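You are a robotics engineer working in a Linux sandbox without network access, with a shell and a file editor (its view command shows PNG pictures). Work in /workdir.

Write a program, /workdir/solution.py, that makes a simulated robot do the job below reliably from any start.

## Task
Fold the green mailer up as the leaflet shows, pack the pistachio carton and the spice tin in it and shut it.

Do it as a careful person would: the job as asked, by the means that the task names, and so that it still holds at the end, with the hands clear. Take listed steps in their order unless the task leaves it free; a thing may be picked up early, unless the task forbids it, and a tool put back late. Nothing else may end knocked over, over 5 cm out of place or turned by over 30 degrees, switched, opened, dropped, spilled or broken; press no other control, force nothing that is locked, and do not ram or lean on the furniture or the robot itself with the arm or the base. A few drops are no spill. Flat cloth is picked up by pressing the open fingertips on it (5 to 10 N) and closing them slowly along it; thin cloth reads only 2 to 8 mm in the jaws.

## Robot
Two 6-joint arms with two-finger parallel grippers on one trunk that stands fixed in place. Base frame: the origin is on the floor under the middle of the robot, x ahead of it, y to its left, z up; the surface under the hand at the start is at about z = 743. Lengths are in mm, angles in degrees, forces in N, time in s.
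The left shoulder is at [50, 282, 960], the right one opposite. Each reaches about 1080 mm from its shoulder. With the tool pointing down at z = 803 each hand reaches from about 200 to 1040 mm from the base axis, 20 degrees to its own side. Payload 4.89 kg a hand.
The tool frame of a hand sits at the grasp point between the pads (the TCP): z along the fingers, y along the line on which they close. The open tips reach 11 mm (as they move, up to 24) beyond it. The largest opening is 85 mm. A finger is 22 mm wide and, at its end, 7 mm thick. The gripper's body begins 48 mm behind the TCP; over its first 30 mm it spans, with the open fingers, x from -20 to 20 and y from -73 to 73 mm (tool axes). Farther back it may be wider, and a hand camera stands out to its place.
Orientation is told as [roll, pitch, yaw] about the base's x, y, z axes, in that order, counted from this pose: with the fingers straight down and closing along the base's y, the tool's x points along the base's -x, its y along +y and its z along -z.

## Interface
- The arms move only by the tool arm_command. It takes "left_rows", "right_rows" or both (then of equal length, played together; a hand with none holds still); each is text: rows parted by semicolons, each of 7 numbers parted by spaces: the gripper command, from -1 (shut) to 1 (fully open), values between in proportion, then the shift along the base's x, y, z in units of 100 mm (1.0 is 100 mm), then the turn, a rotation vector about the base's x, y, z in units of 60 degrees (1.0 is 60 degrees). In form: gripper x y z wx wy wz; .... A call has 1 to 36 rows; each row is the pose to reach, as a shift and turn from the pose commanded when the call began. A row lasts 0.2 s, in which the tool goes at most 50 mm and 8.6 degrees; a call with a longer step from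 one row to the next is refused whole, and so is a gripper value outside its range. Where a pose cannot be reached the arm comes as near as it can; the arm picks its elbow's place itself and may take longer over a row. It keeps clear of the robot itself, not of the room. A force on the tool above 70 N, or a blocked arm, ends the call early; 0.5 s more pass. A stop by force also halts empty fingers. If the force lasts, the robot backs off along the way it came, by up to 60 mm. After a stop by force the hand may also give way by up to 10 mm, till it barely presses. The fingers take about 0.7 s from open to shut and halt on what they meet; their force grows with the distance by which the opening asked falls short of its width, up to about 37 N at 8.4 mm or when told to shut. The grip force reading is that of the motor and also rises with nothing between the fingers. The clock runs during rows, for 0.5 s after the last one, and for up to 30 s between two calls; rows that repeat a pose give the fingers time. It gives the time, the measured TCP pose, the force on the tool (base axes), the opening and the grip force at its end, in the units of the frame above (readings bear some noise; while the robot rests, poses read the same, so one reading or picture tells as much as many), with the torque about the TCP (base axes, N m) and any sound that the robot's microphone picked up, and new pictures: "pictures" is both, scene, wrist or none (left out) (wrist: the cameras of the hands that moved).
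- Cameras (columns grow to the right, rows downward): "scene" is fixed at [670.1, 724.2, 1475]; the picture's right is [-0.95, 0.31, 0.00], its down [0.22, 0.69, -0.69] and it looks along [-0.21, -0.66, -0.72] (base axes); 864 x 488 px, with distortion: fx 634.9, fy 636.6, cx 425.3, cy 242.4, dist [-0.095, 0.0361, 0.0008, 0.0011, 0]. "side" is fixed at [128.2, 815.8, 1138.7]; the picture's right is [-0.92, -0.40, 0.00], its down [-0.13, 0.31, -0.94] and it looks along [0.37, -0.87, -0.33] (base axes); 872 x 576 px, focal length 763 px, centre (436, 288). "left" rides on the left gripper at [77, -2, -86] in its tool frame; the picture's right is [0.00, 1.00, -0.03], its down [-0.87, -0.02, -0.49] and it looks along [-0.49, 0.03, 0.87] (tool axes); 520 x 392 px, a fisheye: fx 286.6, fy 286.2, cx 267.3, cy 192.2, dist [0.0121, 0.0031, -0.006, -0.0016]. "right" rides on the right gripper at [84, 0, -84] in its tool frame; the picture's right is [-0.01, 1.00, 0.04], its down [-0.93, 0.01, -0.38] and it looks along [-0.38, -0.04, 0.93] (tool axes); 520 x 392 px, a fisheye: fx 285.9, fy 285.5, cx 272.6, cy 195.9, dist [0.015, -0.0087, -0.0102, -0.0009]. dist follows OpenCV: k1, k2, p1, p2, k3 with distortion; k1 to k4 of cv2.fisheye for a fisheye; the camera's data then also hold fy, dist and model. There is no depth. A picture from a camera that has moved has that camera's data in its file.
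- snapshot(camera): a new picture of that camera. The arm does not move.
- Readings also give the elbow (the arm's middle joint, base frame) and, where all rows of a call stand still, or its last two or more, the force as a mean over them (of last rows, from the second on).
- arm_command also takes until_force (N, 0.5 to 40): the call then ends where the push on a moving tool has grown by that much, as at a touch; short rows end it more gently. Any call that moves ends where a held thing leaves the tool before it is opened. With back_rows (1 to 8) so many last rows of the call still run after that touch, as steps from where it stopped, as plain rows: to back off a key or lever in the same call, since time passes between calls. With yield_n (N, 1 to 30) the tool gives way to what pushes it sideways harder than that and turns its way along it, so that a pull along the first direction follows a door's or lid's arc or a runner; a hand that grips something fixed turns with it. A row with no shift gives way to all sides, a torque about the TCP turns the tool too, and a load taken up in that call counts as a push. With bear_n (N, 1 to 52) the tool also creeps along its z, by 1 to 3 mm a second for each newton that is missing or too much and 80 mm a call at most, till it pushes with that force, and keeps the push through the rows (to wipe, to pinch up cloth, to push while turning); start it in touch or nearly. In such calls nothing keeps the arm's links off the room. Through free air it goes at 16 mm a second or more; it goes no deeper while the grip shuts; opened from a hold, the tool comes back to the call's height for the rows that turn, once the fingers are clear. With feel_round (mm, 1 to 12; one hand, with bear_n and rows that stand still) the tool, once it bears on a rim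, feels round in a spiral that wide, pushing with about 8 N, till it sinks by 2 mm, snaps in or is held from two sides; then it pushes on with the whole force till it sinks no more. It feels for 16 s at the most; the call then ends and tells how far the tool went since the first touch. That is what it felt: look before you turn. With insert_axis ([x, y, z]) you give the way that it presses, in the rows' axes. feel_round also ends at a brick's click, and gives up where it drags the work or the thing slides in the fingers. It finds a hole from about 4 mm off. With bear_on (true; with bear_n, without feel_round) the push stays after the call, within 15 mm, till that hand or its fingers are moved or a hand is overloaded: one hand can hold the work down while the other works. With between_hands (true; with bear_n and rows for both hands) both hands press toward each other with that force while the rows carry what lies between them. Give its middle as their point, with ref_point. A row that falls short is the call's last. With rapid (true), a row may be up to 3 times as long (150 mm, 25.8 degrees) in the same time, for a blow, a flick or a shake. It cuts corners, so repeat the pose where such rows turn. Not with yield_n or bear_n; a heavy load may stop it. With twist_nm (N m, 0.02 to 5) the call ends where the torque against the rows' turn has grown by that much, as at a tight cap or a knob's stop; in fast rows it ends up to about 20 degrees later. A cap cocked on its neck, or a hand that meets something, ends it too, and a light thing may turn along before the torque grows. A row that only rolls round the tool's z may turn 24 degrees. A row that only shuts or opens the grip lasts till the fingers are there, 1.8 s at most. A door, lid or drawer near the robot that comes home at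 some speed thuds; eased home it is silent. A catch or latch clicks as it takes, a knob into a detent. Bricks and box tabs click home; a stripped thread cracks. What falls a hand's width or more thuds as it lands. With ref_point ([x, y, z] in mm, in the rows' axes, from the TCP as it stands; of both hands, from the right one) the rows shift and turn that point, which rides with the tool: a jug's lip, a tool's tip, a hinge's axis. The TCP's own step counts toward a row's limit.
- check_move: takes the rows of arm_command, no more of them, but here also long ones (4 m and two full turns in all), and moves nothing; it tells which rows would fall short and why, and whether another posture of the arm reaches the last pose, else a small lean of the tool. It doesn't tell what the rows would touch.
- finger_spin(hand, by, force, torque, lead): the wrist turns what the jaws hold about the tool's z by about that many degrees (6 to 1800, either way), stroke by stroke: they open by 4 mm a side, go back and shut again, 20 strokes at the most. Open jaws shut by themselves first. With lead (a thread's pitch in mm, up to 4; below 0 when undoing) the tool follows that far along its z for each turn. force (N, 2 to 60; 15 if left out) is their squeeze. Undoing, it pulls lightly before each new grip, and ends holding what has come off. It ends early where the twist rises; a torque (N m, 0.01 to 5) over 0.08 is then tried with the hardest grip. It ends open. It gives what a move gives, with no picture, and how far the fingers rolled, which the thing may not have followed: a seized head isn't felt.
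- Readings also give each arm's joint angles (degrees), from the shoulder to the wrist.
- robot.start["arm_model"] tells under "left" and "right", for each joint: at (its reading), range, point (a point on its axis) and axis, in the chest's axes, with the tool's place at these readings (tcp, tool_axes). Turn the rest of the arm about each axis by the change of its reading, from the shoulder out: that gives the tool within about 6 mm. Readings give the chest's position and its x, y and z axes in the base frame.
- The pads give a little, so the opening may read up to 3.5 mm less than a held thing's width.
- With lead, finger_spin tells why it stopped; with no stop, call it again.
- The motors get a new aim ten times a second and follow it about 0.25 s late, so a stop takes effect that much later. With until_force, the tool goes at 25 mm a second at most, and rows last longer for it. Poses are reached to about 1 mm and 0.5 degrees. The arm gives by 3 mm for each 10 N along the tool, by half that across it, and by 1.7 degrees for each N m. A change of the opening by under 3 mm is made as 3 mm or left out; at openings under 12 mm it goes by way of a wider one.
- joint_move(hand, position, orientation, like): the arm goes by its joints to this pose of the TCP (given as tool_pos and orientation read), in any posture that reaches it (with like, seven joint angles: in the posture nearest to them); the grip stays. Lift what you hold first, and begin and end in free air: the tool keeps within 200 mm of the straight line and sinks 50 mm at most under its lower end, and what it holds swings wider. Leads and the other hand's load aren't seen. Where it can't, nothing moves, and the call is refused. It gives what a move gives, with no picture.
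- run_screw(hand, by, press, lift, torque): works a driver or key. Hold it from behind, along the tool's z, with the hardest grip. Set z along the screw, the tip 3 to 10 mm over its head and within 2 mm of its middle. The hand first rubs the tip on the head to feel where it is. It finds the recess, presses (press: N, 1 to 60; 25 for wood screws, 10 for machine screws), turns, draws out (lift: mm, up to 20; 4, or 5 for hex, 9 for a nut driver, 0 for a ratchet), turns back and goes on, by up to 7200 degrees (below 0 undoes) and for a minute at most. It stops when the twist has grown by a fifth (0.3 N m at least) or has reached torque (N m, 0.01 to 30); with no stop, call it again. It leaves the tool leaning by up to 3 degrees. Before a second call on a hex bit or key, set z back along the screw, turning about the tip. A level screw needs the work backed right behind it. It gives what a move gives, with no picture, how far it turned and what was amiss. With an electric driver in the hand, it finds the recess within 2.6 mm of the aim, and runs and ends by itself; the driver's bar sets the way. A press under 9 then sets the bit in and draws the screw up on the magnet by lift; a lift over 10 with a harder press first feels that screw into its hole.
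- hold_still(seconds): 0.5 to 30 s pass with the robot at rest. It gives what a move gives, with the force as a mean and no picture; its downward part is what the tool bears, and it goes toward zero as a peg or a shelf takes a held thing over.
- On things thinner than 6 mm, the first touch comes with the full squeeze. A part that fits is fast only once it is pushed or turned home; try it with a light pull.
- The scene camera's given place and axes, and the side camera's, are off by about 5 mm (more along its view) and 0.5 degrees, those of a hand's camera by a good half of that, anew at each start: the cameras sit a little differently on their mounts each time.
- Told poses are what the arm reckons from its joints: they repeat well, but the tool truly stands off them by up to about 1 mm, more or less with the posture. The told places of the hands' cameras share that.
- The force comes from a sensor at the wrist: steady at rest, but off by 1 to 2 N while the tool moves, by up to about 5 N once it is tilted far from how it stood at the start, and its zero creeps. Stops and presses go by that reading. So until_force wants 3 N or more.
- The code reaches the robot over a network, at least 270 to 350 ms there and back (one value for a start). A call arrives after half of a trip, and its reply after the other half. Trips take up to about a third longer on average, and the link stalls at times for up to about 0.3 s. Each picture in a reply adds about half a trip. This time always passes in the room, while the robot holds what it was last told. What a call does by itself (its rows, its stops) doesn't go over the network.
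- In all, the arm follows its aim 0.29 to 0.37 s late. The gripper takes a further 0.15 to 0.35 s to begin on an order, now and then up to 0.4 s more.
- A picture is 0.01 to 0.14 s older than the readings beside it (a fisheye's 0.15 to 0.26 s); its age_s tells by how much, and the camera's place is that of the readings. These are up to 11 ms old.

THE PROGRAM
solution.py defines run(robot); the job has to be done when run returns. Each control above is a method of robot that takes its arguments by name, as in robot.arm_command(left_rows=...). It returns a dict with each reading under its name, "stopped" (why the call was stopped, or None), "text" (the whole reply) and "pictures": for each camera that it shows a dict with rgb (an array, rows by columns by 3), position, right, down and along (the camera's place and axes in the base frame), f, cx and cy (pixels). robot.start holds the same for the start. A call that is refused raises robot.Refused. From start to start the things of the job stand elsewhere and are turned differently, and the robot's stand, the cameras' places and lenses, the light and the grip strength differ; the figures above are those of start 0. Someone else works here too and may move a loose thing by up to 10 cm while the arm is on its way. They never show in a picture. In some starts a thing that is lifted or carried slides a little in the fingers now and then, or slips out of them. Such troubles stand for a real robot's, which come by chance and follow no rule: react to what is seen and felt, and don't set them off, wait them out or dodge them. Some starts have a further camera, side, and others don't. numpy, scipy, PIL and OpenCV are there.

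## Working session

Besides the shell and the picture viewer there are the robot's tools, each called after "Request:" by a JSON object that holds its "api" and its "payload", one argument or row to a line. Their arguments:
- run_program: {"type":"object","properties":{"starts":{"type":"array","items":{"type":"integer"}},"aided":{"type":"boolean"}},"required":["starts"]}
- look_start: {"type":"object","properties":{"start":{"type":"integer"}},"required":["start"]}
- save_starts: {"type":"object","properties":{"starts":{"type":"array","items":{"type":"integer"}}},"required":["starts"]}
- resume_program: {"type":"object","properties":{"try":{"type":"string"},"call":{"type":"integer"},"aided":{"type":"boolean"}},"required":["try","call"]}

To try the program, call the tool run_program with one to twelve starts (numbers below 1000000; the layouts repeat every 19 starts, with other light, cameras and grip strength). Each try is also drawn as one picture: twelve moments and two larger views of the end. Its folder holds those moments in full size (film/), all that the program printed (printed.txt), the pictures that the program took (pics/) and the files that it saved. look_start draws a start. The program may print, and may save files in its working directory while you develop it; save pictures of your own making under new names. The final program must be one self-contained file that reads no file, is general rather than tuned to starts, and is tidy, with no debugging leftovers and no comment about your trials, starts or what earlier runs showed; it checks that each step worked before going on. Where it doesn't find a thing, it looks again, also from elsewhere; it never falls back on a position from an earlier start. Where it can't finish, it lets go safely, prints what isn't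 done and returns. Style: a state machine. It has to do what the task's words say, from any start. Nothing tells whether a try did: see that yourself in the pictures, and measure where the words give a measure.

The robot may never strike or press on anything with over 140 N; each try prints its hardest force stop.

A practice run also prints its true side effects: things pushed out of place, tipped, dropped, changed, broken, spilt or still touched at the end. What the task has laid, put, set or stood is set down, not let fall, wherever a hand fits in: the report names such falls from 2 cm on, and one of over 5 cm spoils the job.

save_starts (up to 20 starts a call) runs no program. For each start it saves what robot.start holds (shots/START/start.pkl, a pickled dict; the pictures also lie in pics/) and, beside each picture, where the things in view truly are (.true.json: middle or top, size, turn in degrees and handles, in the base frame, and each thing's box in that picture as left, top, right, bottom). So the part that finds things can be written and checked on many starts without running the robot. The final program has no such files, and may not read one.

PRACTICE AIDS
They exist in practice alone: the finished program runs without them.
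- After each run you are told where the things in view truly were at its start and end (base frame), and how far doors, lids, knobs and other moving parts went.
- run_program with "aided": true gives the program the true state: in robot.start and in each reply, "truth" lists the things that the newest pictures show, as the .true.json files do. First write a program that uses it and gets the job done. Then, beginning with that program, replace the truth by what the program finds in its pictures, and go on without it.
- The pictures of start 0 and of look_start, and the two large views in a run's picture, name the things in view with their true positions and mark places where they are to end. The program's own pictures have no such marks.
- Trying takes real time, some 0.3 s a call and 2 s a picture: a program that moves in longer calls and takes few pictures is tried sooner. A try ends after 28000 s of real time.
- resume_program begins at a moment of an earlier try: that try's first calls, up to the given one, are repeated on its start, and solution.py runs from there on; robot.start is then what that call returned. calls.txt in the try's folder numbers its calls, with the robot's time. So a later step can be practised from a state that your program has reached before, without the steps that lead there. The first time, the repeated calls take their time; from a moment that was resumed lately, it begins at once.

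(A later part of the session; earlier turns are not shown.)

```bash
cd /workdir && cat src/f_states.py dev/hooks.py; cat dev/main.py; cat full mk; cat dev/res.py dev/logs.sh
```

```text
# ---------------------------------------------------------------------------------------------
# The job, as a state machine
# ---------------------------------------------------------------------------------------------

FROM_EDGE, FROM_SHOULDER = 152.0, 460.0
TRIES = 4


class Job:
    """Each state does one step, looks at the result and returns the next state."""

    def __init__(self, robot):
        self.robot = robot
        self.arms = Arms(robot)
        self.hands = Hands(self.arms)
        self.eyes = Eyes()
        self.shape = self.eyes.shape
        self.views = []
        self.workplace = None
        self.tries = {}
        self.attempt = 0

    def run(self, state=None):
        state = state or self.find_mailer
        while state:
            name = state.__name__.replace("_", " ")
            self.attempt = self.tries[name] = self.tries.get(name, -1) + 1
            if self.attempt == TRIES:
                print("Not done: '%s' and the steps after it." % name)
                return
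            try:
                state = state()
            except (Failed, self.robot.Refused) as trouble:
                print("%s: %s" % (name, trouble))
                self.recover()
        print("The mailer is folded, packed and shut.")

    def recover(self):
        for _ in range(2):
            try:
                self.hands.let_go()
                if self.workplace:
                    self.look()
                return
            except (Failed, self.robot.Refused) as trouble:
                print("letting go: %s" % trouble)

    # Looking -----------------------------------------------------------------------------------

    def view(self, hand=None):
        camera = NAME.get(hand, "scene")
        picture = self.robot.snapshot(camera=camera)["pictures"][camera]
        return View(camera, picture, self.arms.tool(hand) if hand else None)

    def expect(self, angles):
        """Notes which creases the next handwork moves, and about where it leaves them."""
        self.expected = angles

    def look(self):
        """Parks the hands and finds the mailer's place and the angles of its creases anew."""
        eyes, shape = self.eyes, self.shape
        before = shape | self.expected
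        for reach, where in ((16, PARK), (130, PARK + [0, -20, 60, -20, -4, -4, 0])):
            self.hands.park(where)
            self.views = [self.view(hand) for hand in NAME]
            shape.update(before)
            ranges = {name: np.arange(-4, 125, 6) for name in self.expected}
            ranges.update({name: shape[name] + steps(-size, size, size / reach * 4)
                           for name, size in (("x", reach), ("y", reach), ("yaw", reach / 3))})
            eyes.search(self.views, ranges)
            doubts = dict.fromkeys(CREASES, 3) | dict.fromkeys([*self.expected, "x", "y", "yaw"], 15)
            match = eyes.fit(self.views, doubts)
            self.looked(match)
            if match > 0.75:
                self.arms.frame = frame_of(shape)
                return
        shape.update(before)
        raise Failed("the mailer is not seen as expected")

    def require(self, condition, trouble):
        if not condition:
            raise Failed(trouble)

    def find_on_table(self, item):
        """Looks for the carton or the tin in the last views, then from farther out."""
        area = (self.workplace, (-560, 520), (-190, 250))
        place = None if self.attempt else self.eyes.find_item(self.views, item, *area)
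        for where in (pose(290, 20, 230, back=-5, grip=85), pose(220, 40, 280, camera=-165, grip=85)):
            if place is None:
                self.hands.park(where)
                place = self.eyes.find_item([self.view(hand) for hand in NAME], item, *area)
                self.hands.park()
        self.require(place, "the %s is not in sight" % item)
        return place

    def fetch(self, item, place):
        """Picks the carton or the tin up, after a last look from close above it. Returns the hand."""
        arms = self.arms
        hand = RIGHT if arms.frame.from_base(place.origin)[0] > 0 else LEFT
        for _ in range(3):
            arms.move(hand, shifted(on_item(hand, item, place, arms.frame), z=125, grip=85))
            arms.settle(hand)
            before, place = place, self.eyes.find_item([self.view(hand)], item, place, (-190, 190), (-190, 190))
            self.found(item, place)
            self.require(place, "the %s is not under the hand" % item)
            if np.linalg.norm(place.origin - before.origin) < 25:
                break
        self.hands.pick_up(hand, on_item(hand, item, place, arms.frame))
        return hand

    def slide(self, spot, target):
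        self.hands.slide(spot, target)
        self.shape.update(x=target.origin[0], y=target.origin[1], yaw=target.yaw)
        self.look()

    # Making ready ------------------------------------------------------------------------------

    def find_mailer(self):
        arms, eyes = self.arms, self.eyes
        middle = np.mean([self.robot.start[name + "_tool_pos"][1] for name in NAME.values()])
        arms.frame = Frame([540 + 30 * self.attempt, middle, NOMINAL_TABLE], -90)
        self.hands.park(pose(200, -20, 300 + 30 * self.attempt, back=-12, grip=85))
        views = [self.view(LEFT), self.view(RIGHT), self.view()]
        eyes.mounts.clear()
        self.require(eyes.find_blank(views) > 0.5 and eyes.calibrate(views, 8) > 0.7, "the blank is not in sight")
        arms.frame = frame_of(self.shape)
        self.shape["z"] = np.mean([self.hands.feel_height(hand) for hand in NAME])
        for where in (pose(160, 20, 190, camera=-165, grip=85), pose(130, 10, 170, camera=-5, out=8, grip=85), PARK):
            self.hands.park(where)
            views += [self.view(hand) for hand in NAME]
        self.views = [view for view in views if view.tool]
        match = eyes.calibrate(views, 0.05)
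        self.looked(match)
        self.require(match > 0.85, "the views of the blank disagree")
        arms.frame = frame_of(self.shape)
        edge = eyes.find_table_edge(views)
        self.require(edge, "the table's front edge is not in sight")
        log("edge", edge.yaw, edge.from_base(arms.frame.origin)[1].round(), round(eyes.edge_score, 2))
        self.workplace = edge.moved(y=FROM_EDGE)
        for hand, name in NAME.items():
            shoulder = self.robot.start["arm_model"][name]["point"][0][:2]
            while np.linalg.norm(self.workplace.origin[:2] - shoulder) < FROM_SHOULDER:
                self.workplace = self.workplace.moved(x=-10 * hand)
        self.expect({})
        return self.make_room

    def make_room(self):
        """Sets the carton and the tin aside where the blank or the fingers would run into them."""
        outline = np.vstack([*EDGES.values(), [(-250, 0, 0), (250, 0, 0)]])
        start, end = self.arms.frame, self.workplace
        swept = np.vstack([Frame(origin, yaw).to_base(outline)[:, :2] for origin in (start.origin, end.origin)
                           for yaw in steps(start.yaw, end.yaw, 5)])
        places = {item: self.find_on_table(item) for item in (CARTON, TIN)}
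        for item, radius in ((CARTON, 54), (TIN, 31)):
            if np.linalg.norm(swept - places[item].origin[:2], axis=1).min() < radius + 6:
                hand = self.fetch(item, places[item])
                self.arms.frame = end
                self.hands.set_down(hand, on_item(hand, item, end.moved(hand * (275 + radius), 25, 90), end), 14)
                self.look()
        return self.square_blank

    def square_blank(self):
        """Lays the blank square to the table's front edge, its lid away from the robot."""
        def in_place():
            offset = self.workplace.from_base(self.arms.frame.origin)
            return abs(offset[0]) < 30 and abs(offset[1]) < 7 and abs(self.shape["yaw"] - self.workplace.yaw) < 5

        if not in_place():
            self.slide(touching([122, 0, CARD], -Z, camera=-30, out=8), self.workplace)
        self.require(in_place(), "the blank did not follow the hand")
        return self.crease_walls

    # Folding -----------------------------------------------------------------------------------

    def crease_walls(self):
        self.expect({"back": 18, "floor": 0, "front": 30, "lid": 0})
        if self.shape["back"] + self.shape["floor"] < 12:
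            self.hands.crease_back_wall(LEFT)
        if self.shape["front"] < 18:
            self.hands.crease_front_wall(LEFT)
        self.look()
        self.require(self.shape["back"] + self.shape["floor"] >= 12 and self.shape["front"] >= 18, "a wall is not creased")
        return self.fold_walls

    def fold_walls(self):
        self.expect({"back": 70, "floor": 0, "front": 70, "lid": 0})
        if self.shape["back"] < 35:
            self.hands.hold_floor(RIGHT)
            self.hands.fold_back_wall(LEFT, 8, 90, 40)
        self.hands.hold_side_panel(RIGHT, 28)
        self.hands.fold_front_wall(LEFT, 22, 148)
        self.hands.fold_back_wall(LEFT, 22, 143, 65)
        self.look()
        self.require(min(self.shape["back"], self.shape["front"]) > 50, "a wall has sprung back")
        return self.fold_ears

    def fold_ears(self):
        ears = [name for name in CREASES if name.endswith("ear")]
        self.expect({"back": 75, "front": 75} | dict.fromkeys(ears, 72))
        for hand in NAME:
            self.hands.hold_side_panel(-hand, 28)
            self.hands.fold_ears(hand, 146)
        self.hands.lift(LEFT)
        self.hands.fold_front_wall(LEFT, 40, 88)
        self.hands.fold_back_wall(LEFT, 35, 95, 65)
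        self.look()
        self.require(min(self.shape[name] for name in ears) > 45, "an ear has sprung back")
        return self.fold_left_side

    def fold_side(self, hand):
        hands, side = self.hands, NAME[hand]
        self.expect({"back": 88, "front": 88, "lid": 3} | {
            "%s %s" % (side, panel): 90 for panel in ("outer", "top", "inner", "front ear", "back ear")})
        hands.hold_floor(-hand)
        hands.raise_side(hand)
        hands.stand_side(hand)
        if hand == LEFT:
            hands.square_walls(-hand)
        hands.crease_rim(hand)
        latched = hands.tuck_inner_wall(hand)
        self.look()
        self.require(latched and abs(self.shape[side + " outer"] - 90) < 8, "the tabs did not click home")

    def fold_left_side(self):
        self.fold_side(LEFT)
        return self.fold_right_side

    def fold_right_side(self):
        self.fold_side(RIGHT)
        return self.pack_tin

    # Packing and shutting ----------------------------------------------------------------------

    def packed(self, item):
        place = self.eyes.find_item(self.views, item, self.arms.frame, (-100, 100), (-70, 70), ITEM_HEIGHT + CARD)
        self.found(item, place)
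        return place

    def pack_tin(self):
        self.expect({})
        self.fetch(TIN, self.find_on_table(TIN))
        width = self.arms.opening(RIGHT)
        self.hands.set_down(RIGHT, TIN_SPOT, 74)
        self.hands.push_tin_aside(width)
        self.look()
        self.packed(TIN)
        return self.pack_carton

    def pack_carton(self):
        self.fetch(CARTON, self.find_on_table(CARTON))
        self.hands.set_down(LEFT, CARTON_SPOT, 74)
        self.look()
        self.packed(CARTON)
        return self.move_box

    def move_box(self):
        """Slides the box to where the wrists have room to lean toward the robot."""
        place = self.workplace.moved(y=np.clip(570 - self.workplace.origin[0], 0, 140))
        target = Frame(place.origin, np.clip(place.yaw, -98, -78))
        if abs(target.from_base(self.arms.frame.origin)[1]) > 30 or abs(target.yaw - self.shape["yaw"]) > 8:
            self.slide(ON_RIM, target)
        return self.crease_flap

    def crease_flap(self):
        self.expect({"lid": 4, "flap": 30})
        self.hands.hold_rim(RIGHT)
        self.hands.crease_flap(LEFT)
        self.look()
        self.require(self.shape["flap"] > 18, "the flap is not creased")
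        return self.shut_lid

    def shut_lid(self):
        self.expect({"lid": 90, "flap": 90, "left wing": 90, "right wing": 90})
        self.hands.tuck_wings()
        self.hands.shut_lid(LEFT)
        self.look()
        self.require(self.shape["lid"] > 85, "the lid stands open")
        return None


def run(robot):
    Job(robot).run()
# ---- dev hooks
import sys, pickle, builtins, re, traceback
np.set_printoptions(suppress=True, linewidth=200)
_log = open('log.txt', 'w'); _rec = []
def log(*a): builtins.print(*a, file=_log, flush=True)
SHORT = {'front wall':'F','back wall':'B','lid':'Lid','tuck flap':'T','left lid wing':'WL','right lid wing':'WR','left front ear':'eFL','right front ear':'eFR','left back ear':'eBL','right back ear':'eBR','left outer wall':'oL','left wall top':'tL','left inner wall':'iL','right outer wall':'oR','right wall top':'tR','right inner wall':'iR'}
class Spy:
    def __init__(s, robot):
        s.r = robot; s.start = robot.start; s.Refused = robot.Refused; s.job = None; s.T = {}; s.n = 0; s.take(robot.start)
    def take(s, rep):
        s.now = {o['name'].replace('green mailer ', ''): o for o in rep.get('truth') or []}; s.T.update(s.now)
    def __getattr__(s, name):
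        def call(**kw):
            rep = getattr(s.r, name)(**kw); s.take(rep); s.n += 1
            f = sys._getframe(1); tags = []
            while f:
                if f.f_code.co_name not in ('move', 'move_both', 'run', 'main', '<lambda>') and f.f_globals is globals(): tags.append(f.f_code.co_name)
                f = f.f_back
            a = s.job.arms
            for l in rep['text'].split('\n'):
                if 'out of reach' in l: log('@%d' % s.n, tags[:1], l[:5], l[50:190])
            _rec.append(dict(n=s.n, call=name, tag='<'.join(tags[:2]), hands=[h for h in NAME if NAME[h] + '_rows' in kw], frame=(a.frame.origin.copy(), a.frame.yaw), cam=kw.get('camera'), truth=s.now,
                rep={k: v for k, v in rep.items() if k not in ('pictures', 'truth')}))
            return rep
        return call
def true_frame(spy, z=None):
    T = spy.now; m = T['green mailer']
    src = [(0, 0)]; dst = [m['centre'][:2]]
    for n, p in (('front wall', (0, -56.5)), ('back wall', (0, 56.5)), ('left outer wall', (-93.2, 0)), ('right outer wall', (93.2, 0))):
        if n in T: src.append(p); dst.append(T[n]['pivot'][:2])
    src = np.array(src, float); dst = np.array(dst); yaw = m['yaw']
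    if len(src) > 2:
        a = (src - src.mean(0)) @ [1, 1j]; b = (dst - dst.mean(0)) @ [1, 1j]
        yaw = (yaw + 2 * np.degrees(np.angle((b * a.conj()).sum()))) / 3
    o = (dst - src @ turn(Z, yaw)[:2, :2].T).mean(0)
    return Frame([*o, m['foot_top_z'][0] - .3 if z is None else z], yaw)
MINE = {'floor':'tip','front':'F','back':'B','lid':'Lid','flap':'T', **{n+' '+k: v+n[0].upper() for n in ('left','right') for k,v in (('front ear','eF'),('back ear','eB'),('wing','W'),('outer','o'),('top','t'),('inner','i'))}}
class Stop(BaseException): pass
def print(*a):
    log('@%d !!' % len(_rec), *a)
    if not re.search('left the tool|jaws are empty|not follow|under the hand', str(a)): _bad.append(a)
    if len(_bad) > DEV.get('troubles', 0): raise Stop
_bad = []; _looks = []
def _looked(job, match):
    spy = job.robot; sh = job.shape; out = '@%d %s m%.2f' % (spy.n, list(job.tries)[-1] if job.tries else '', match)
    T = {}
    for r in _rec[-2:]: T.update(r['truth'])
    if 'green mailer' in T:
        spy.now = T; t = true_frame(spy); e = t.from_base(frame_of(sh).origin)
        out += ' err %.1f %.1f %.1f y%.1f' % (*e, sh['yaw'] - t.yaw)
    A = {SHORT[n]: o['now'] for n, o in T.items() if n in SHORT}
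    for n, k in MINE.items():
        if k in A and abs(A[k] - sh[n]) > 3: out += ' %s=%.0f(%.0f!)' % (k, sh[n], A[k])
        elif n in getattr(job, 'expected', {}): out += ' %s=%.0f%s' % (k, sh[n], '' if k in A or not A else '?')
    log(out); _looks.append(dict(n=spy.n, shape=dict(sh), mounts=dict(job.eyes.mounts), expected=dict(getattr(job, 'expected', {})), work=job.workplace and (job.workplace.origin.tolist(), job.workplace.yaw)))
def _found(job, item, place):
    o = job.robot.T.get(item); out = '  %s %.2f' % (item[:5], job.eyes.item_score)
    if place: out += ' at %s' % job.arms.frame.from_base(place.origin)[:2].round()
    if o and place: out += ' err %s %.0f' % ((place.origin - o['centre'])[:2].round(), wrap(place.yaw - o['yaw']) * (item == CARTON))
    log(out)
Job.looked = _looked; Job.found = _found
def run(robot):
    spy = Spy(robot); job = spy.job = Job(spy)
    try: main(job, spy)
    except Stop: pass
    except Exception: log(traceback.format_exc()[-900:])
    pickle.dump(_rec, open('rec.pkl', 'wb')); pickle.dump(_looks, open('looks.pkl', 'wb'))
DEV = dict(troubles=0)
def main(job, spy):
    arms, hands = job.arms, job.hands
    job.shape.update({'x': 441.894, 'y': 20.891, 'yaw': -81.171, 'floor': 0.346, 'front': 25.015, 'back': 17.236, 'lid': 0.607, 'flap': -1.554, 'right front ear': 1.067, 'right back ear': -0.117, 'right wing': 0.163, 'right outer': -0.719, 'right top': 1.106, 'right inner': 1.266, 'left front ear': 0.585, 'left back ear': -0.682, 'left wing': -0.487, 'left outer': -0.369, 'left top': 0.648, 'left inner': 0.56, 'z': 749.483}); job.eyes.mounts.update({('left', 'right'): 1.879, ('left', 'down'): -0.837, ('left', 'along'): 2.081, ('left', 'pitch'): 0.091, ('left', 'yaw'): -0.226, ('left', 'roll'): -0.15, ('left', 'bleed'): -0.354, ('right',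 'right'): -0.95, ('right', 'down'): 0.098, ('right', 'along'): -0.589, ('right', 'pitch'): -0.291, ('right', 'yaw'): -0.28, ('right', 'roll'): 0.201, ('right', 'bleed'): -0.719, ('scene', 'right'): 1.7, ('scene', 'down'): -6.416, ('scene', 'along'): -2.19, ('scene', 'pitch'): -0.04, ('scene', 'yaw'): -0.041, ('scene', 'roll'): 0.534, ('scene', 'bleed'): -0.283}); job.expected = {'back': 18, 'floor': 0, 'front': 30, 'lid': 0}; job.workplace = Frame(*([442.65596858183847, 19.997574597801588, 749.4826991034791], -80.0)); arms.frame = frame_of(job.shape); job.looked(1)
    job.run(job.fold_walls)
#!/bin/bash
cd /workdir; printf 'DEV = dict(troubles=%s)\ndef main(job, spy):\n    job.run()\n' ${1:-0} > dev/main.py; ./mk
#!/bin/bash
cd /workdir; cat src/[a-y]_*.py dev/hooks.py dev/main.py > solution.py; python3 -m py_compile solution.py
"""res.py RUN CALL 'python body' [troubles] -> writes dev/main.py that restores the estimate and runs body"""
import sys,pickle; sys.path.insert(0,'/workdir/dev'); import show
d=show.rundir(sys.argv[1]); looks=pickle.load(open(d+'/looks.pkl','rb')); rec=pickle.load(open(d+'/rec.pkl','rb'))
n=int(sys.argv[2]); off=len([l for l in open(d+'/calls.txt') if l[0].isdigit()])-len(rec)
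l=[l for l in looks if l['n']<=n][-1]; w=looks[-1]['work']; fl=lambda D:{k:round(float(v),3) for k,v in D.items()}
open('/workdir/dev/main.py','w').write('''DEV = dict(troubles=%s)
def main(job, spy):
    arms, hands = job.arms, job.hands
    job.shape.update(%r); job.eyes.mounts.update(%r); job.expected = %r; job.workplace = Frame(*%r); arms.frame = frame_of(job.shape); job.looked(1)
    %s
'''%(sys.argv[4] if len(sys.argv)>4 else 0,fl(l['shape']),fl(l['mounts']),l['expected'],w,sys.argv[3].strip().replace('\n','\n    ')))
print('resume',d,'call',n+off)
#!/bin/bash
# logs.sh N : logs of the last N runs
cd /workdir; for d in $(ls -d runs/* | tail -${1:-1}); do echo "== $d"; cat $d/log.txt | cut -c1-230 | tail -${2:-40}; done
```

```bash
cd /workdir && cat src/d_eyes.py
```

```text
# ---------------------------------------------------------------------------------------------
# The cameras
# ---------------------------------------------------------------------------------------------

NOMINAL_TABLE, ITEM_HEIGHT = 743.0, 16.0
MOUNT = ("right", "down", "along", "pitch", "yaw", "roll", "bleed")
MOUNT_DOUBT = (3.0, 3.0, 3.0, 0.3, 0.3, 0.3, 0.5)


def sample(image, pixels):
    pixels = np.asarray(pixels, np.float32)
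    if pixels.ndim == 2:
        return sample(image, pixels[None])[0]
    return cv2.remap(image, pixels, None, cv2.INTER_LINEAR, borderMode=cv2.BORDER_REPLICATE)


def disc(radius):
    return cv2.getStructuringElement(cv2.MORPH_ELLIPSE, (2 * round(radius) + 1,) * 2)


def signed_distance(mask):
    """Distance from the mask's edge, positive outside, stacked with its gradient."""
    inside = cv2.distanceTransform(mask, cv2.DIST_L2, 5)
    outside = cv2.distanceTransform(1 - mask, cv2.DIST_L2, 5)
    distance = cv2.GaussianBlur(np.where(mask, 0.5 - inside, outside - 0.5), (0, 0), 1.0)
    down, right = np.gradient(cv2.GaussianBlur(distance, (0, 0), 2.5))
    return np.dstack([distance, right, down])


def greenness(rgb):
    red, green, blue = np.moveaxis(rgb, -1, 0)
    return (green - np.maximum(red, 0.92 * blue)) / (green + red + 12)


def redness(rgb):
    red, green, _ = np.moveaxis(rgb, -1, 0)
    return (red - green) / (green + red + 30)


def rosiness(rgb):
    red, green, blue = np.moveaxis(rgb, -1, 0)
    return (red + 0.35 * blue - 1.35 * green) / (green + red + 40)


def paleness(rgb):
    return 0.3 * np.log(rgb[..., 0] + rgb[..., 2] + 20)


def carton_look(x, y):
    """The carton from above, as (colour measure, expected pattern, where it applies)."""
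    top = (abs(x) < 43) & (abs(y) < 26.5)
    band, title = top & (y < -9.5), (abs(x) < 36) & (abs(y - 3) < 5)
    return [(greenness, band + 0.3 * top, (abs(x) < 53) & (abs(y) < 35)),
            (paleness, -1.0 * band - 0.4 * title, (abs(x) < 40) & (abs(y) < 24))]


def tin_look(x, y):
    radius = np.hypot(x, y)
    return [(rosiness, np.interp(radius, [12, 20, 25, 33], [0.7, 1, 1, 0]), radius < 48)]


LOOKS = {CARTON: carton_look, TIN: tin_look}


def correlation(image, pattern, where):
    """Normalised correlation, which stays low where the image has little contrast."""
    mean = (where / where.sum()).astype(np.float32)
    kernel = (mean * (pattern - pattern[where].mean()) / pattern[where].std()).astype(np.float32)
    variance = cv2.filter2D(image ** 2, -1, mean) - cv2.filter2D(image, -1, mean) ** 2
    return cv2.filter2D(image, -1, kernel) / np.sqrt(np.maximum(variance, 0) + 0.015 ** 2)


class View:
    """A picture, enlarged to twice its size, with the green card marked in it."""

    def __init__(self, camera, picture, tool=None):
        self.camera, self.picture, self.tool = camera, picture, tool
        self.position = np.array(picture["position"], float)
        self.axes = np.array([picture["right"], picture["down"], picture["along"]], float).T
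        rgb = cv2.GaussianBlur(np.asarray(picture["rgb"], np.float32), (0, 0), 0.7)
        self.rgb = cv2.resize(rgb, None, fx=2, fy=2)
        self.green = self.green_mask()
        self.distance = signed_distance(self.green)

    def green_mask(self):
        rough = cv2.morphologyEx((greenness(self.rgb) > 0.06).astype(np.uint8), cv2.MORPH_OPEN, disc(2))
        chroma = self.rgb[..., 1] - np.maximum(0.85 * self.rgb[..., 0], 0.8 * self.rgb[..., 2])
        half_way = (cv2.dilate(chroma, disc(6)) + cv2.erode(chroma, disc(6))) / 2
        mask = cv2.erode(rough, disc(2)) | (cv2.dilate(rough, disc(4)) & (chroma > half_way))
        return cv2.morphologyEx(mask, cv2.MORPH_CLOSE, disc(3))

    def project(self, points, mounts):
        offset = np.array([mounts.get((self.camera, key), 0.0) for key in MOUNT])
        local = (points - self.position) @ self.axes - offset[:3]
        x, y, z = np.moveaxis(local - np.cross(np.radians(offset[3:6]), local), -1, 0)
        k = self.picture.get("dist")
        if self.picture.get("model") == "fisheye":
            radius = np.hypot(x, y) + 1e-9
            angle = np.arctan2(radius, z)
            scale = angle * np.polyval([*k[::-1], 1], np.minimum(angle, 1.15) ** 2) / radius
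            x, y = x * scale, y * scale
        else:
            x, y = x / np.maximum(z, 1), y / np.maximum(z, 1)
            if k is not None:
                square = np.minimum(x * x + y * y, 1.0)
                scale = np.polyval([k[4], k[1], k[0], 1], square) + 2 * (k[2] * y + k[3] * x) * (square < 1)
                x, y = x * scale + k[3] * square, y * scale + k[2] * square
        focal = [self.picture["f"], self.picture.get("fy") or self.picture["f"]]
        return 2 * (np.stack([x, y], -1) * focal + [self.picture["cx"], self.picture["cy"]]) + 0.5

    def shows(self, points, pixels):
        """Whether the points lie in the picture and clear of the camera's own open fingers."""
        rays = points - self.position
        inside = np.all((pixels > 8) & (pixels < np.array(self.green.shape[::-1]) - 8), axis=-1)
        inside &= rays @ self.axes[:, 2] > 0.52 * np.linalg.norm(rays, axis=-1)
        if self.tool is None:
            return inside
        origin, rays = (self.position - self.tool[0]) @ self.tool[1], rays @ self.tool[1]
        _, y, z = np.moveaxis(origin + rays * (12 - origin[0]) / np.minimum(rays[..., :1], -1e-3), -1, 0)
        return inside & (z > np.where((abs(y) > 29) & (abs(y) < 85), 17, -42))

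    def faces(self, places, mounts):
        """The outline, in pixels, of the face that each panel turns to the camera."""
        corners = placed(places, CORNERS)
        halves = [np.split(points, 2)[int(axes[:, 2] @ (self.position - points[0]) > 0)]
                  for points, (axes, _) in zip(corners, places.values())]
        return np.split(self.project(np.vstack(halves), mounts), np.cumsum([len(half) for half in halves])[:-1])

    def silhouette(self, places, mounts, shrink=1):
        mask = np.zeros_like(self.green[::shrink, ::shrink])
        for outline in self.faces(places, mounts):
            cv2.fillPoly(mask, [np.round(outline * 16 / shrink).astype(np.int32)], 1, shift=4)
        return mask


class Plan:
    """A level grid of points in a frame, on which pictures are laid out as if seen from above."""

    def __init__(self, frame, xs, ys, pitch, height=0.0):
        x, y = np.meshgrid(np.arange(*xs, pitch), np.arange(*ys, pitch))
        self.local = np.dstack([x, y, np.full(x.shape, float(height))])
        self.points = frame.to_base(self.local)
        self.pitch, self.height = pitch, height

    def colours(self, view, mounts):
        pixels = view.project(self.points, mounts)
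        return sample(view.rgb, pixels), view.shows(self.points, pixels)


class Eyes:
    """Keeps the estimate of the mailer's shape and of how the cameras sit on their mounts."""

    def __init__(self):
        self.shape = dict.fromkeys(["x", "y", "yaw", *PANELS], 0.0) | {"z": NOMINAL_TABLE}
        self.mounts = {}

    def find_blank(self, views):
        """Searches the whole table for the flat blank. Returns how well it matches, up to 1."""
        plan = Plan(Frame([0, 0, self.shape["z"]], 0), (100, 1200), (-850, 850), 5, CARD)
        green, seen = np.zeros((2, *plan.points.shape[:2]), bool)
        for view in views:
            rgb, shown = plan.colours(view, self.mounts)
            green |= shown & (greenness(rgb) > 0.06)
            seen |= shown & (redness(rgb) > 0.02)
        votes = np.where(green, 1.0 - 0.5 * seen, -1.0 * seen).astype(np.float32)
        best = (-1.0,)
        for yaw in range(-270, 90, 4):
            blank = np.zeros((131, 131), np.uint8)
            for panel in PANELS.values():
                outline = np.array(panel[3]) @ turn(Z, yaw)[:2, :2].T / plan.pitch + 65
                cv2.fillPoly(blank, [np.round(outline).astype(np.int32)], 1)
            template = 2 * blank.astype(np.float32) - cv2.dilate(blank, disc(6))
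            _, match, _, (column, row) = cv2.minMaxLoc(cv2.filter2D(votes, -1, template / abs(template).sum()))
            best = max(best, (match, *plan.points[row, column, :2], yaw))
        self.shape.update(zip(("x", "y", "yaw"), best[1:]))
        return best[0]

    def search(self, views, ranges):
        """Tries the given values of the shape, one name after the other, for the best cover of green."""
        votes = [2.0 * view.green[::4, ::4] - 1 for view in views]

        def cover(shape):
            places = panel_places(shape)
            return sum(vote[view.silhouette(places, self.mounts, 4) > 0].sum() for view, vote in zip(views, votes))

        expected = dict(self.shape)
        for _ in range(3):
            before = dict(self.shape)
            for name, values in ranges.items():
                self.shape[name] = max([self.shape[name], *values], key=lambda value: (
                    cover(self.shape | {name: value}) - 0.4 * abs(value - expected[name])))
            if self.shape == before:
                break

    def fit(self, views, doubts):
        """Moves the model's outline onto the edge of the green.

        doubts names the values of the shape and of the mounts that may change, and by about how
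        much. Returns the share of the outline that lies on such an edge.
        """
        names, scale = list(doubts), np.array(list(doubts.values()))
        start = np.array([(self.shape | self.mounts).get(name, 0.0) for name in names])
        change = np.zeros(len(names))

        def model(trial):
            values = self.shape | self.mounts | dict(zip(names, start + trial * scale))
            places = panel_places(values)
            return values, places, np.vstack(placed(places, EDGES))

        for tolerance in (24, 16, 10, 7, 5, 4, 3, 3, 3):
            values, places, points = model(change)
            nudged = [model(change + 0.01 * step) for step in np.eye(len(names))]
            normal, gradient, matched = np.eye(len(names)), change.copy(), []
            for view in views:
                pixels = view.project(points, values)
                outline = cv2.morphologyEx(view.silhouette(places, values), cv2.MORPH_CLOSE, disc(5))
                own = sample(signed_distance(outline), pixels)
                facing = np.concatenate([
                    (EDGES[name][:, 2] > 0) == (axes[:, 2] @ (view.position - shift) > 0)
                    for name, (axes, shift) in places.items()])
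                use = facing & view.shows(points, pixels) & (own[:, 0] > -1.5)
                if not use.any():
                    continue
                found, outward = sample(view.distance, pixels[use]), own[use, 1:]
                bleed = (view.camera, "bleed")
                error = found[:, 0] + values.get(bleed, 0.0)
                agrees = np.sum(found[:, 1:] * outward, axis=1) > 0.6
                weight = agrees * np.clip(1 - (error / tolerance) ** 2, 0, 1) ** 2 / (0.8 * tolerance) ** 2
                slopes = np.array([np.sum((view.project(moved[use], other) - pixels[use]) * outward, axis=1)
                                   + other.get(bleed, 0.0) - values.get(bleed, 0.0)
                                   for other, _, moved in nudged]) / 0.01
                normal += slopes * weight @ slopes.T
                gradient += slopes * weight @ error
                matched += list(agrees & (abs(error) < 4))
                self.debug[view] = (pixels[use], error, weight)
            change -= np.linalg.solve(normal, gradient)
        for name, value in zip(names, start + change * scale):
            (self.shape if name in self.shape else self.mounts)[name] = value
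        return np.mean(matched) if matched else 0.0

    debug = {}

    def calibrate(self, views, height_doubt):
        """Fits the flat blank and the cameras' mounts together."""
        doubts = {"x": 30, "y": 30, "z": height_doubt, "yaw": 10}
        for view in views:
            looser = 1 if view.tool else 2
            doubts.update({(view.camera, key): looser * doubt for key, doubt in zip(MOUNT, MOUNT_DOUBT)})
        return self.fit(views, doubts)

    def find_item(self, views, item, frame, xs, ys, height=ITEM_HEIGHT):
        """The frame of the carton or the tin within that part of the table, or None."""
        yaws = np.arange(0, 360, 12) if item == CARTON else [0]
        match, found = self.match_item(views, item, Plan(frame, xs, ys, 3, height), frame, yaws)
        yaws = np.arange(-12, 13, 2) if item == CARTON else [0]
        match, found = self.match_item(views, item, Plan(found, (-75, 75), (-60, 60), 1, height), found, yaws)
        self.item_score = match
        return found if match > 0.58 else None

    def match_item(self, views, item, plan, frame, yaws):
        ticks = np.arange(-(66 // plan.pitch), 66 // plan.pitch + 1) * plan.pitch
        grid = np.array(np.meshgrid(ticks, ticks))
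        looks = [LOOKS[item](*np.tensordot(turn(Z, -yaw)[:2, :2], grid, 1)) for yaw in yaws]
        total, count = np.zeros((len(yaws), *plan.points.shape[:2])), 0.1 * len(views) - 0.09
        for view in views:
            rgb, shown = plan.colours(view, self.mounts)
            mailer = cv2.dilate(view.silhouette(panel_places(self.shape), self.mounts), disc(3))
            mailer = sample(mailer, view.project(plan.points, self.mounts)) > 0
            if plan.height <= ITEM_HEIGHT and (shown & ~mailer).any():
                rgb[mailer] = np.median(rgb[shown & ~mailer], axis=0)
            whole = cv2.erode(shown.astype(np.uint8), disc(30 / plan.pitch))
            images = [measure(rgb) for measure, _, _ in looks[0]]
            for index, look in enumerate(looks):
                scores = [correlation(image, *part[1:]) for image, part in zip(images, look)]
                total[index] += whole * np.mean(scores, axis=0)
            count = count + whole
        score = total / count
        index, row, column = np.unravel_index(score.argmax(), score.shape)
        return score.max(), frame.moved(*plan.local[row, column, :2], yaws[index])

    def find_table_edge(self, views):
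        """The frame that lies on the table's front edge, straight before the mailer, or None."""
        centre = frame_of(self.shape).origin
        best = (0.06, None)
        for yaw in np.arange(-135, -44, 1.0):
            frame = Frame(centre, yaw)
            plan = Plan(frame, (-480, 480), (-340, -95), 4)
            total = count = 0
            for view in views:
                rgb, shown = plan.colours(view, self.mounts)
                shown &= (plan.points[..., 0] > 190) & (greenness(rgb) < 0.04)
                level = np.log(rgb + 10)
                step = np.linalg.norm(level[3:] - level[:-3], axis=2) / 1.7
                both = shown[3:] & shown[:-3] & (redness(rgb[3:]) > 0)
                total += (np.minimum(step, 0.25) * both).sum(axis=1)
                count += both.sum(axis=1)
            score = total / (count + 60)
            if score.max() > best[0]:
                best = (score.max(), frame.moved(y=plan.local[score.argmax(), 0, 1] + 1.5 * plan.pitch))
        self.edge_score = best[0]
        return best[1]
```

```bash
cd /workdir; cat dev/show.py; ls runs | tail -12
```

```text
"""show.py [run] [from:to] [draw n,n,..]"""
import sys,pickle,glob,os,re
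sys.path.insert(0,'/workdir/dev'); import geo, numpy as np
from scipy.spatial.transform import Rotation
from PIL import Image
SHORT = {'front wall':'F','back wall':'B','lid':'Lid','tuck flap':'T','left lid wing':'WL','right lid wing':'WR','left front ear':'eFL','right front ear':'eFR','left back ear':'eBL','right back ear':'eBR','left outer wall':'oL','left wall top':'tL','left inner wall':'iL','right outer wall':'oR','right wall top':'tR','right inner wall':'iR'}
def rundir(k):
    if '/' in str(k): return '/workdir/runs/%03d_start%s'%(int(k.split('/')[0]),k.split('/')[1])
    k=int(k)
    ds=sorted(glob.glob('/workdir/runs/*'),key=lambda d:int(os.path.basename(d).split('_')[0]))
    return ds[k] if k<0 else [d for d in ds if int(os.path.basename(d).split('_')[0])==k][0]
if __name__=='__main__':
    a=sys.argv[1:]+['']*3; d=rundir(a[0] or -1); lo,hi=[int(v) for v in (a[1] or '0:9999').split(':')]; dr=[int(v) for v in a[2].split(',') if v]
    rec=pickle.load(open(d+'/rec.pkl','rb')); A={}; shown={}; ims=[]; last=None; lasttag=''; f=lambda v,p=0:','.join('%.*f'%(p,x) for x in np.round(v,p)+0.)
    for r in rec:
        T=r['truth']; rep=r['rep']; o,yaw=r['frame']; R=geo.rot(geo.Z,yaw)
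        for n,k in SHORT.items():
            if n in T: A[k]=T[n]['now']
        if 'green mailer' in T and T['green mailer']['tilt']<4:
            Ry=geo.rot(geo.Z,T['green mailer']['yaw'])
            for k,full,src,sg in (('F','front wall','front ear',-1),('B','back wall','back ear',1),('Lid','lid','lid wing',1)):
                v=[Ry.T@np.array(T[sd+src]['axis'])*q*sg for sd,q in (('left ',1),('right ',-1)) if sd+src in T]
                if v and full not in T: v=np.mean(v,0); A[k]=(np.degrees(np.arctan2(v[2],v[1]*sg))+90)%360-90-(A.get('B',0) if k=='Lid' else 0)
        if not lo<=r['n']<=hi and r['n'] not in dr: continue
        if 'left_tool_pos' not in rep: continue
        m=T.get('green mailer'); s=''; om,Rm=o,R
        if m:
            e=np.r_[(R.T@(np.array(m['centre'])-o))[:2],m['yaw']-yaw,m['tilt']]
            if np.abs(e).max()>1.5: om=np.r_[m['centre'][:2],o[2]]; Rm=geo.rot(geo.Z,m['yaw'])
            if last is None or np.abs(e-last).max()>.9: s+=' M(%s)'%f(e); last=e
        H={}; t=''
        for h,n in ((-1,'left'),(1,'right')):
            Q=Rotation.from_euler('xyz',rep[n+'_orientation'],degrees=True).as_matrix()@np.diag([-1.,1,-1]); g=min(85,rep[n+'_grip_width']); p=np.array(rep[n+'_tool_pos'])
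            H[h]=(Rm.T@(p-om),Rm.T@Q,g)
            if h in r['hands']: t+=' %s(%s g%.0f F%s %s)'%(n[0].upper(),f(R.T@(p+Q[:,2]*geo.ext(g)-o)),g,f(R.T@rep[n+'_wrist_force']),' '.join(geo.near(A,*H[h],lim=1.5)) if A else '')
        b=geo.between(H[1],H[-1])
        if b[0]<20: t+=' HANDS%s'%(b,)
        ch=' '.join('%s=%.0f'%(k,v) for k,v in A.items() if abs(v-shown.get(k,0))>=1.5); shown.update({k:v for k,v in A.items() if abs(v-shown.get(k,0))>=1.5})
        extra=[l for l in rep['text'].split('\n') if not re.match(r'(t:|stops so far|left_|right_|chest|left joints|right joints)',l)]
        if lo<=r['n']<=hi and (ch or s or extra or os.environ.get('ALL') or 'HANDS' in t) and not (r['tag'].startswith('pry') and not os.environ.get('ALL')): print(r['n'],(r['tag'] if r['tag']!=lasttag else '')+t,ch+s,*[l[:75] for l in extra]); lasttag=r['tag']
        if r['n'] in dr:
            ims.append(np.vstack([geo.draw(A,[H[-1],H[1]],az,el,text=str(r['n']),size=380,scale=.9) for az,el in ((-90,12),(0,12))]))
    if ims: Image.fromarray(np.hstack(ims)).save('/workdir/v/a.png')
035_start1
035_start14
035_start8
036_start1
036_start14
036_start8
037_start1
037_start14
038_start1
038_start14
039_start1
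040_start1
```

```bash
cd /workdir && ALL=1 python3 dev/show.py -1 76:150 | cut -c1-220
```

```text
76 hold_floor<fold_side R(25,-4,15 g0 F1,0,0 ) F=72 B=68 eFL=72 eFR=72 eBL=72 eBR=71 M(0,0,0,0)
77 hold<hold_floor R(24,-4,6 g0 F6,-6,21 pad+/floor:-0) 
78  R(24,-4,6 g0 F6,-7,29 pad+/floor:-0) 
79 pry<raise_side L(-240,-4,8 g0 F0,0,0 ) 
80  L(-239,-4,0 g0 F-3,-1,8 pad+/table:0) 
81  L(-231,-4,0 g0 F-6,-1,2 pad-/iL:-2 pad+/table:0) 
82  L(-231,-4,3 g0 F-8,1,0 pad-/iL:-2) 
83  L(-231,-4,8 g0 F-10,-1,0 pad-/iL:-2) oL=2 tL=2 iL=2
84  L(-230,-4,13 g0 F-9,1,0 pad-/iL:-2) oL=-0 tL=6 iL=6
85  L(-230,-4,16 g0 F-10,1,1 pad-/iL:-2) tL=7 iL=7
86  L(-228,-4,21 g0 F-9,2,1 pad-/iL:-2) tL=10 iL=10
87  L(-193,-4,58 g0 F-4,-1,4 pad+/iL:-0) tL=13 iL=58
88  L(-238,-4,36 g0 F0,1,0 ) tL=2 iL=27
89 raise_side<fold_side L(-233,-4,7 g0 F0,1,0 ) 
90  L(-200,-5,38 g0 F-2,1,0 pad+/iL:-0) oL=6 tL=8 iL=44
91  L(-63,-4,93 g0 F-2,1,1 pad-/iL:0) F=67 B=63 eFL=93 eBL=93 oL=91 tL=10 iL=48
92  L(-57,-4,63 g0 F0,1,3 pad+/iL:-0) HANDS(19, 'conn', 'conn') tL=14 iL=94
93  L(-168,-4,86 g0 F1,1,0 ) eFL=72 eBL=72 oL=47 tL=3 iL=47 M(-1,1,0,0)
94 stand_side<fold_side L(-148,-16,59 g0 F-1,0,0 pad+/iL:0) oL=50
95  L(-99,-15,74 g0 F-2,0,1 pad+/iL:1) B=61 eFL=90 eBL=90 oL=90 iL=50
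96  L(-97,-15,72 g0 F-1,0,6 pad-/tL:1 pad-/iL:-0) tL=7 iL=67
97 lift<square_walls R(23,-4,85 g0 F1,0,0 ) iL=70
98 square_walls<fold_side R(97,0,69 g85 F0,0,1 ) F=66
99  R(97,3,52 g28 F2,-1,5 pad+/eFR:-2 pad-/eBR:-2) F=89 B=80
100 crease_rim<fold_side L(-94,-15,71 g0 F-4,-2,13 pad+/tL:-0 pad+/iL:-0) tL=18 iL=81
101  L(-93,-15,70 g0 F-4,-2,17 pad+/tL:-1 pad+/iL:-1) tL=20
102  L(-92,-14,69 g0 F-1,-2,18 pad+/tL:-1 pad+/iL:-1) tL=32 iL=76
103  L(-91,-15,68 g0 F0,-1,21 pad-/tL:-1 pad-/iL:-1) tL=44 iL=71
104  L(-86,-14,70 g0 F-8,-2,26 pad-/oL:-0 pad-/tL:-0 pad-/iL:-0) tL=51 iL=47 M(0,1,0,0)
105 lift<tuck_inner_wall R(96,2,101 g28 F0,0,0 ) eFL=92
106 tuck_inner_wall<fold_side R(-36,-9,65 g0 F1,2,1 pad-/iL:-0) eBL=91
107  L(-88,-14,66 g0 F-5,0,15 pad-/oL:-1 pad-/tL:-1 pad-/iL:-1) eFL=90 tL=49 iL=49 M(3,0,0,0)
108  R(-66,-8,21 g0 F2,2,2 pad+/iL:-0) tL=54 iL=107
109  R(-83,-8,19 g0 F16,0,-3 pad+/eFL:-0 pad+/iL:-3) HANDS(18, 'foll+', 'pad+') tL=58 iL=121 M(2,1,1,0)
110  L(-87,-14,66 g0 F-10,0,21 pad-/tL:-1 pad-/iL:-1) HANDS(13, 'coupl+', 'pad+') tL=63 iL=117 M(1,1,1,0)
111  L(-86,-14,65 g0 F-11,-5,41 pad-/oL:1 pad-/tL:-1 pad-/iL:-1) R(-84,-8,17 g0 F9,2,3 pad+/eFL:1 pad+/iL:-2) HANDS(13, 'coupl+', 'pad+') B=82 eBL=90 tL=72 iL=108
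112  L(-86,-14,69 g0 F-7,-1,21 pad+/oL:-1 pad+/tL:-1) HANDS(17, 'foll+', 'pad+') F=86 tL=75 iL=105 M(0,2,1,0)
113  R(-47,-8,37 g0 F0,2,0 ) 
114  L(-87,-14,64 g0 F-3,0,7 pad+/oL:-0 pad+/tL:-0 pad+/iL:0) F=82 tL=52 iL=82 M(6,3,2,0)
115  R(-67,-9,21 g0 F2,2,1 pad+/iL:-1) tL=55 iL=109
116  R(-84,-8,20 g0 F22,1,-1 pad+/eFL:0 pad+/iL:-2) tL=60 iL=120 M(0,4,2,0)
117  L(-86,-14,66 g0 F-9,-1,21 pad-/tL:-1 pad-/iL:-1) HANDS(10, 'coupl+', 'pad+') tL=65 iL=115 M(-3,4,2,0)
118  L(-86,-14,65 g0 F-9,-4,38 pad-/oL:1 pad-/tL:-1 pad-/iL:-1) R(-86,-8,19 g0 F9,2,5 pad+/eFL:1 pad+/iL:-1) HANDS(11, 'coupl+', 'pad+') tL=72 iL=108
119  L(-87,-14,70 g0 F-8,-3,24 pad-/oL:-1 pad-/tL:-1 pad+/iL:1) HANDS(16, 'foll+', 'pad+') F=83 tL=75 iL=105
120  R(-46,-9,37 g0 F0,2,0 ) 
121  L(-88,-14,65 g0 F-5,-1,13 pad+/oL:-1 pad+/tL:-1) tL=72 iL=108 M(2,5,2,0)
122  R(-67,-8,21 g0 F1,2,1 ) 
123  R(-85,-8,20 g0 F24,0,1 pad+/eFL:0 pad+/iL:-2) HANDS(19, 'foll+', 'pad+')  M(-2,6,2,0)
124  L(-87,-14,65 g0 F-7,0,17 pad-/oL:1 pad-/tL:-1 pad-/iL:-1) HANDS(8, 'coupl+', 'pad+') tL=76 iL=104 M(-5,6,2,0)
125  L(-86,-14,64 g0 F-7,-4,36 pad-/oL:-0 pad-/tL:-1 pad-/iL:-1) R(-89,-8,19 g0 F8,2,4 pad+/eFL:0 pad+/iL:-2) HANDS(8, 'coupl+', 'pad+') tL=84 iL=96 heard: click, click
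126  R(69,-20,141 g0 F0,1,0 ) F=84 B=84 tL=90 iL=90
127  L(-135,-30,91 g0 F0,0,0 ) F=87 B=87 M(-5,5,3,0)
128 park<look L(-185,-59,255 g85 F0,1,0 ) R(185,-60,255 g85 F1,1,0 ) 
129 settle<park 
132 hold_floor<fold_side L(-26,-5,15 g0 F0,1,0 )  M(-1,-1,0,0)
133 hold<hold_floor L(-25,-5,6 g0 F-7,-5,24 pad-/floor:-0 coupl-/F:1) 
134  L(-25,-5,6 g0 F-7,-7,30 pad-/floor:-0 coupl-/F:1) 
135 pry<raise_side R(240,-5,9 g0 F0,0,1 ) 
136  R(238,-5,0 g0 F1,-3,7 pad-/table:-0)  M(-1,0,0,0)
137  R(230,-4,0 g0 F1,0,0 pad-/iR:-3 pad-/table:0) 
138  R(230,-4,1 g0 F9,-2,1 pad-/iR:-3 pad-/table:1) 
139  R(230,-4,4 g0 F7,0,0 pad-/iR:-3) 
140  R(230,-4,8 g0 F8,-2,0 pad-/iR:-3) tR=2 iR=2
141  R(229,-4,13 g0 F10,-2,1 pad-/iR:-3) tR=5 iR=5
142  R(228,-4,17 g0 F9,-1,1 pad-/iR:-3) tR=8 iR=8
143  R(227,-4,21 g0 F9,-1,1 pad-/iR:-3) tR=10 iR=10
144  R(191,-4,57 g0 F1,0,0 ) tR=-0 iR=-0
145  R(237,-5,36 g0 F0,0,1 ) 
146 raise_side<fold_side R(233,-4,8 g0 F0,1,1 ) 
147  R(199,-4,38 g0 F1,1,0 ) 
148  R(63,-5,93 g0 F1,0,1 ) 
149  R(57,-4,62 g0 F0,0,1 coupl-/Lid:1) HANDS(18, 'conn', 'conn') 
150  R(167,-4,87 g0 F0,0,1 ) 
```

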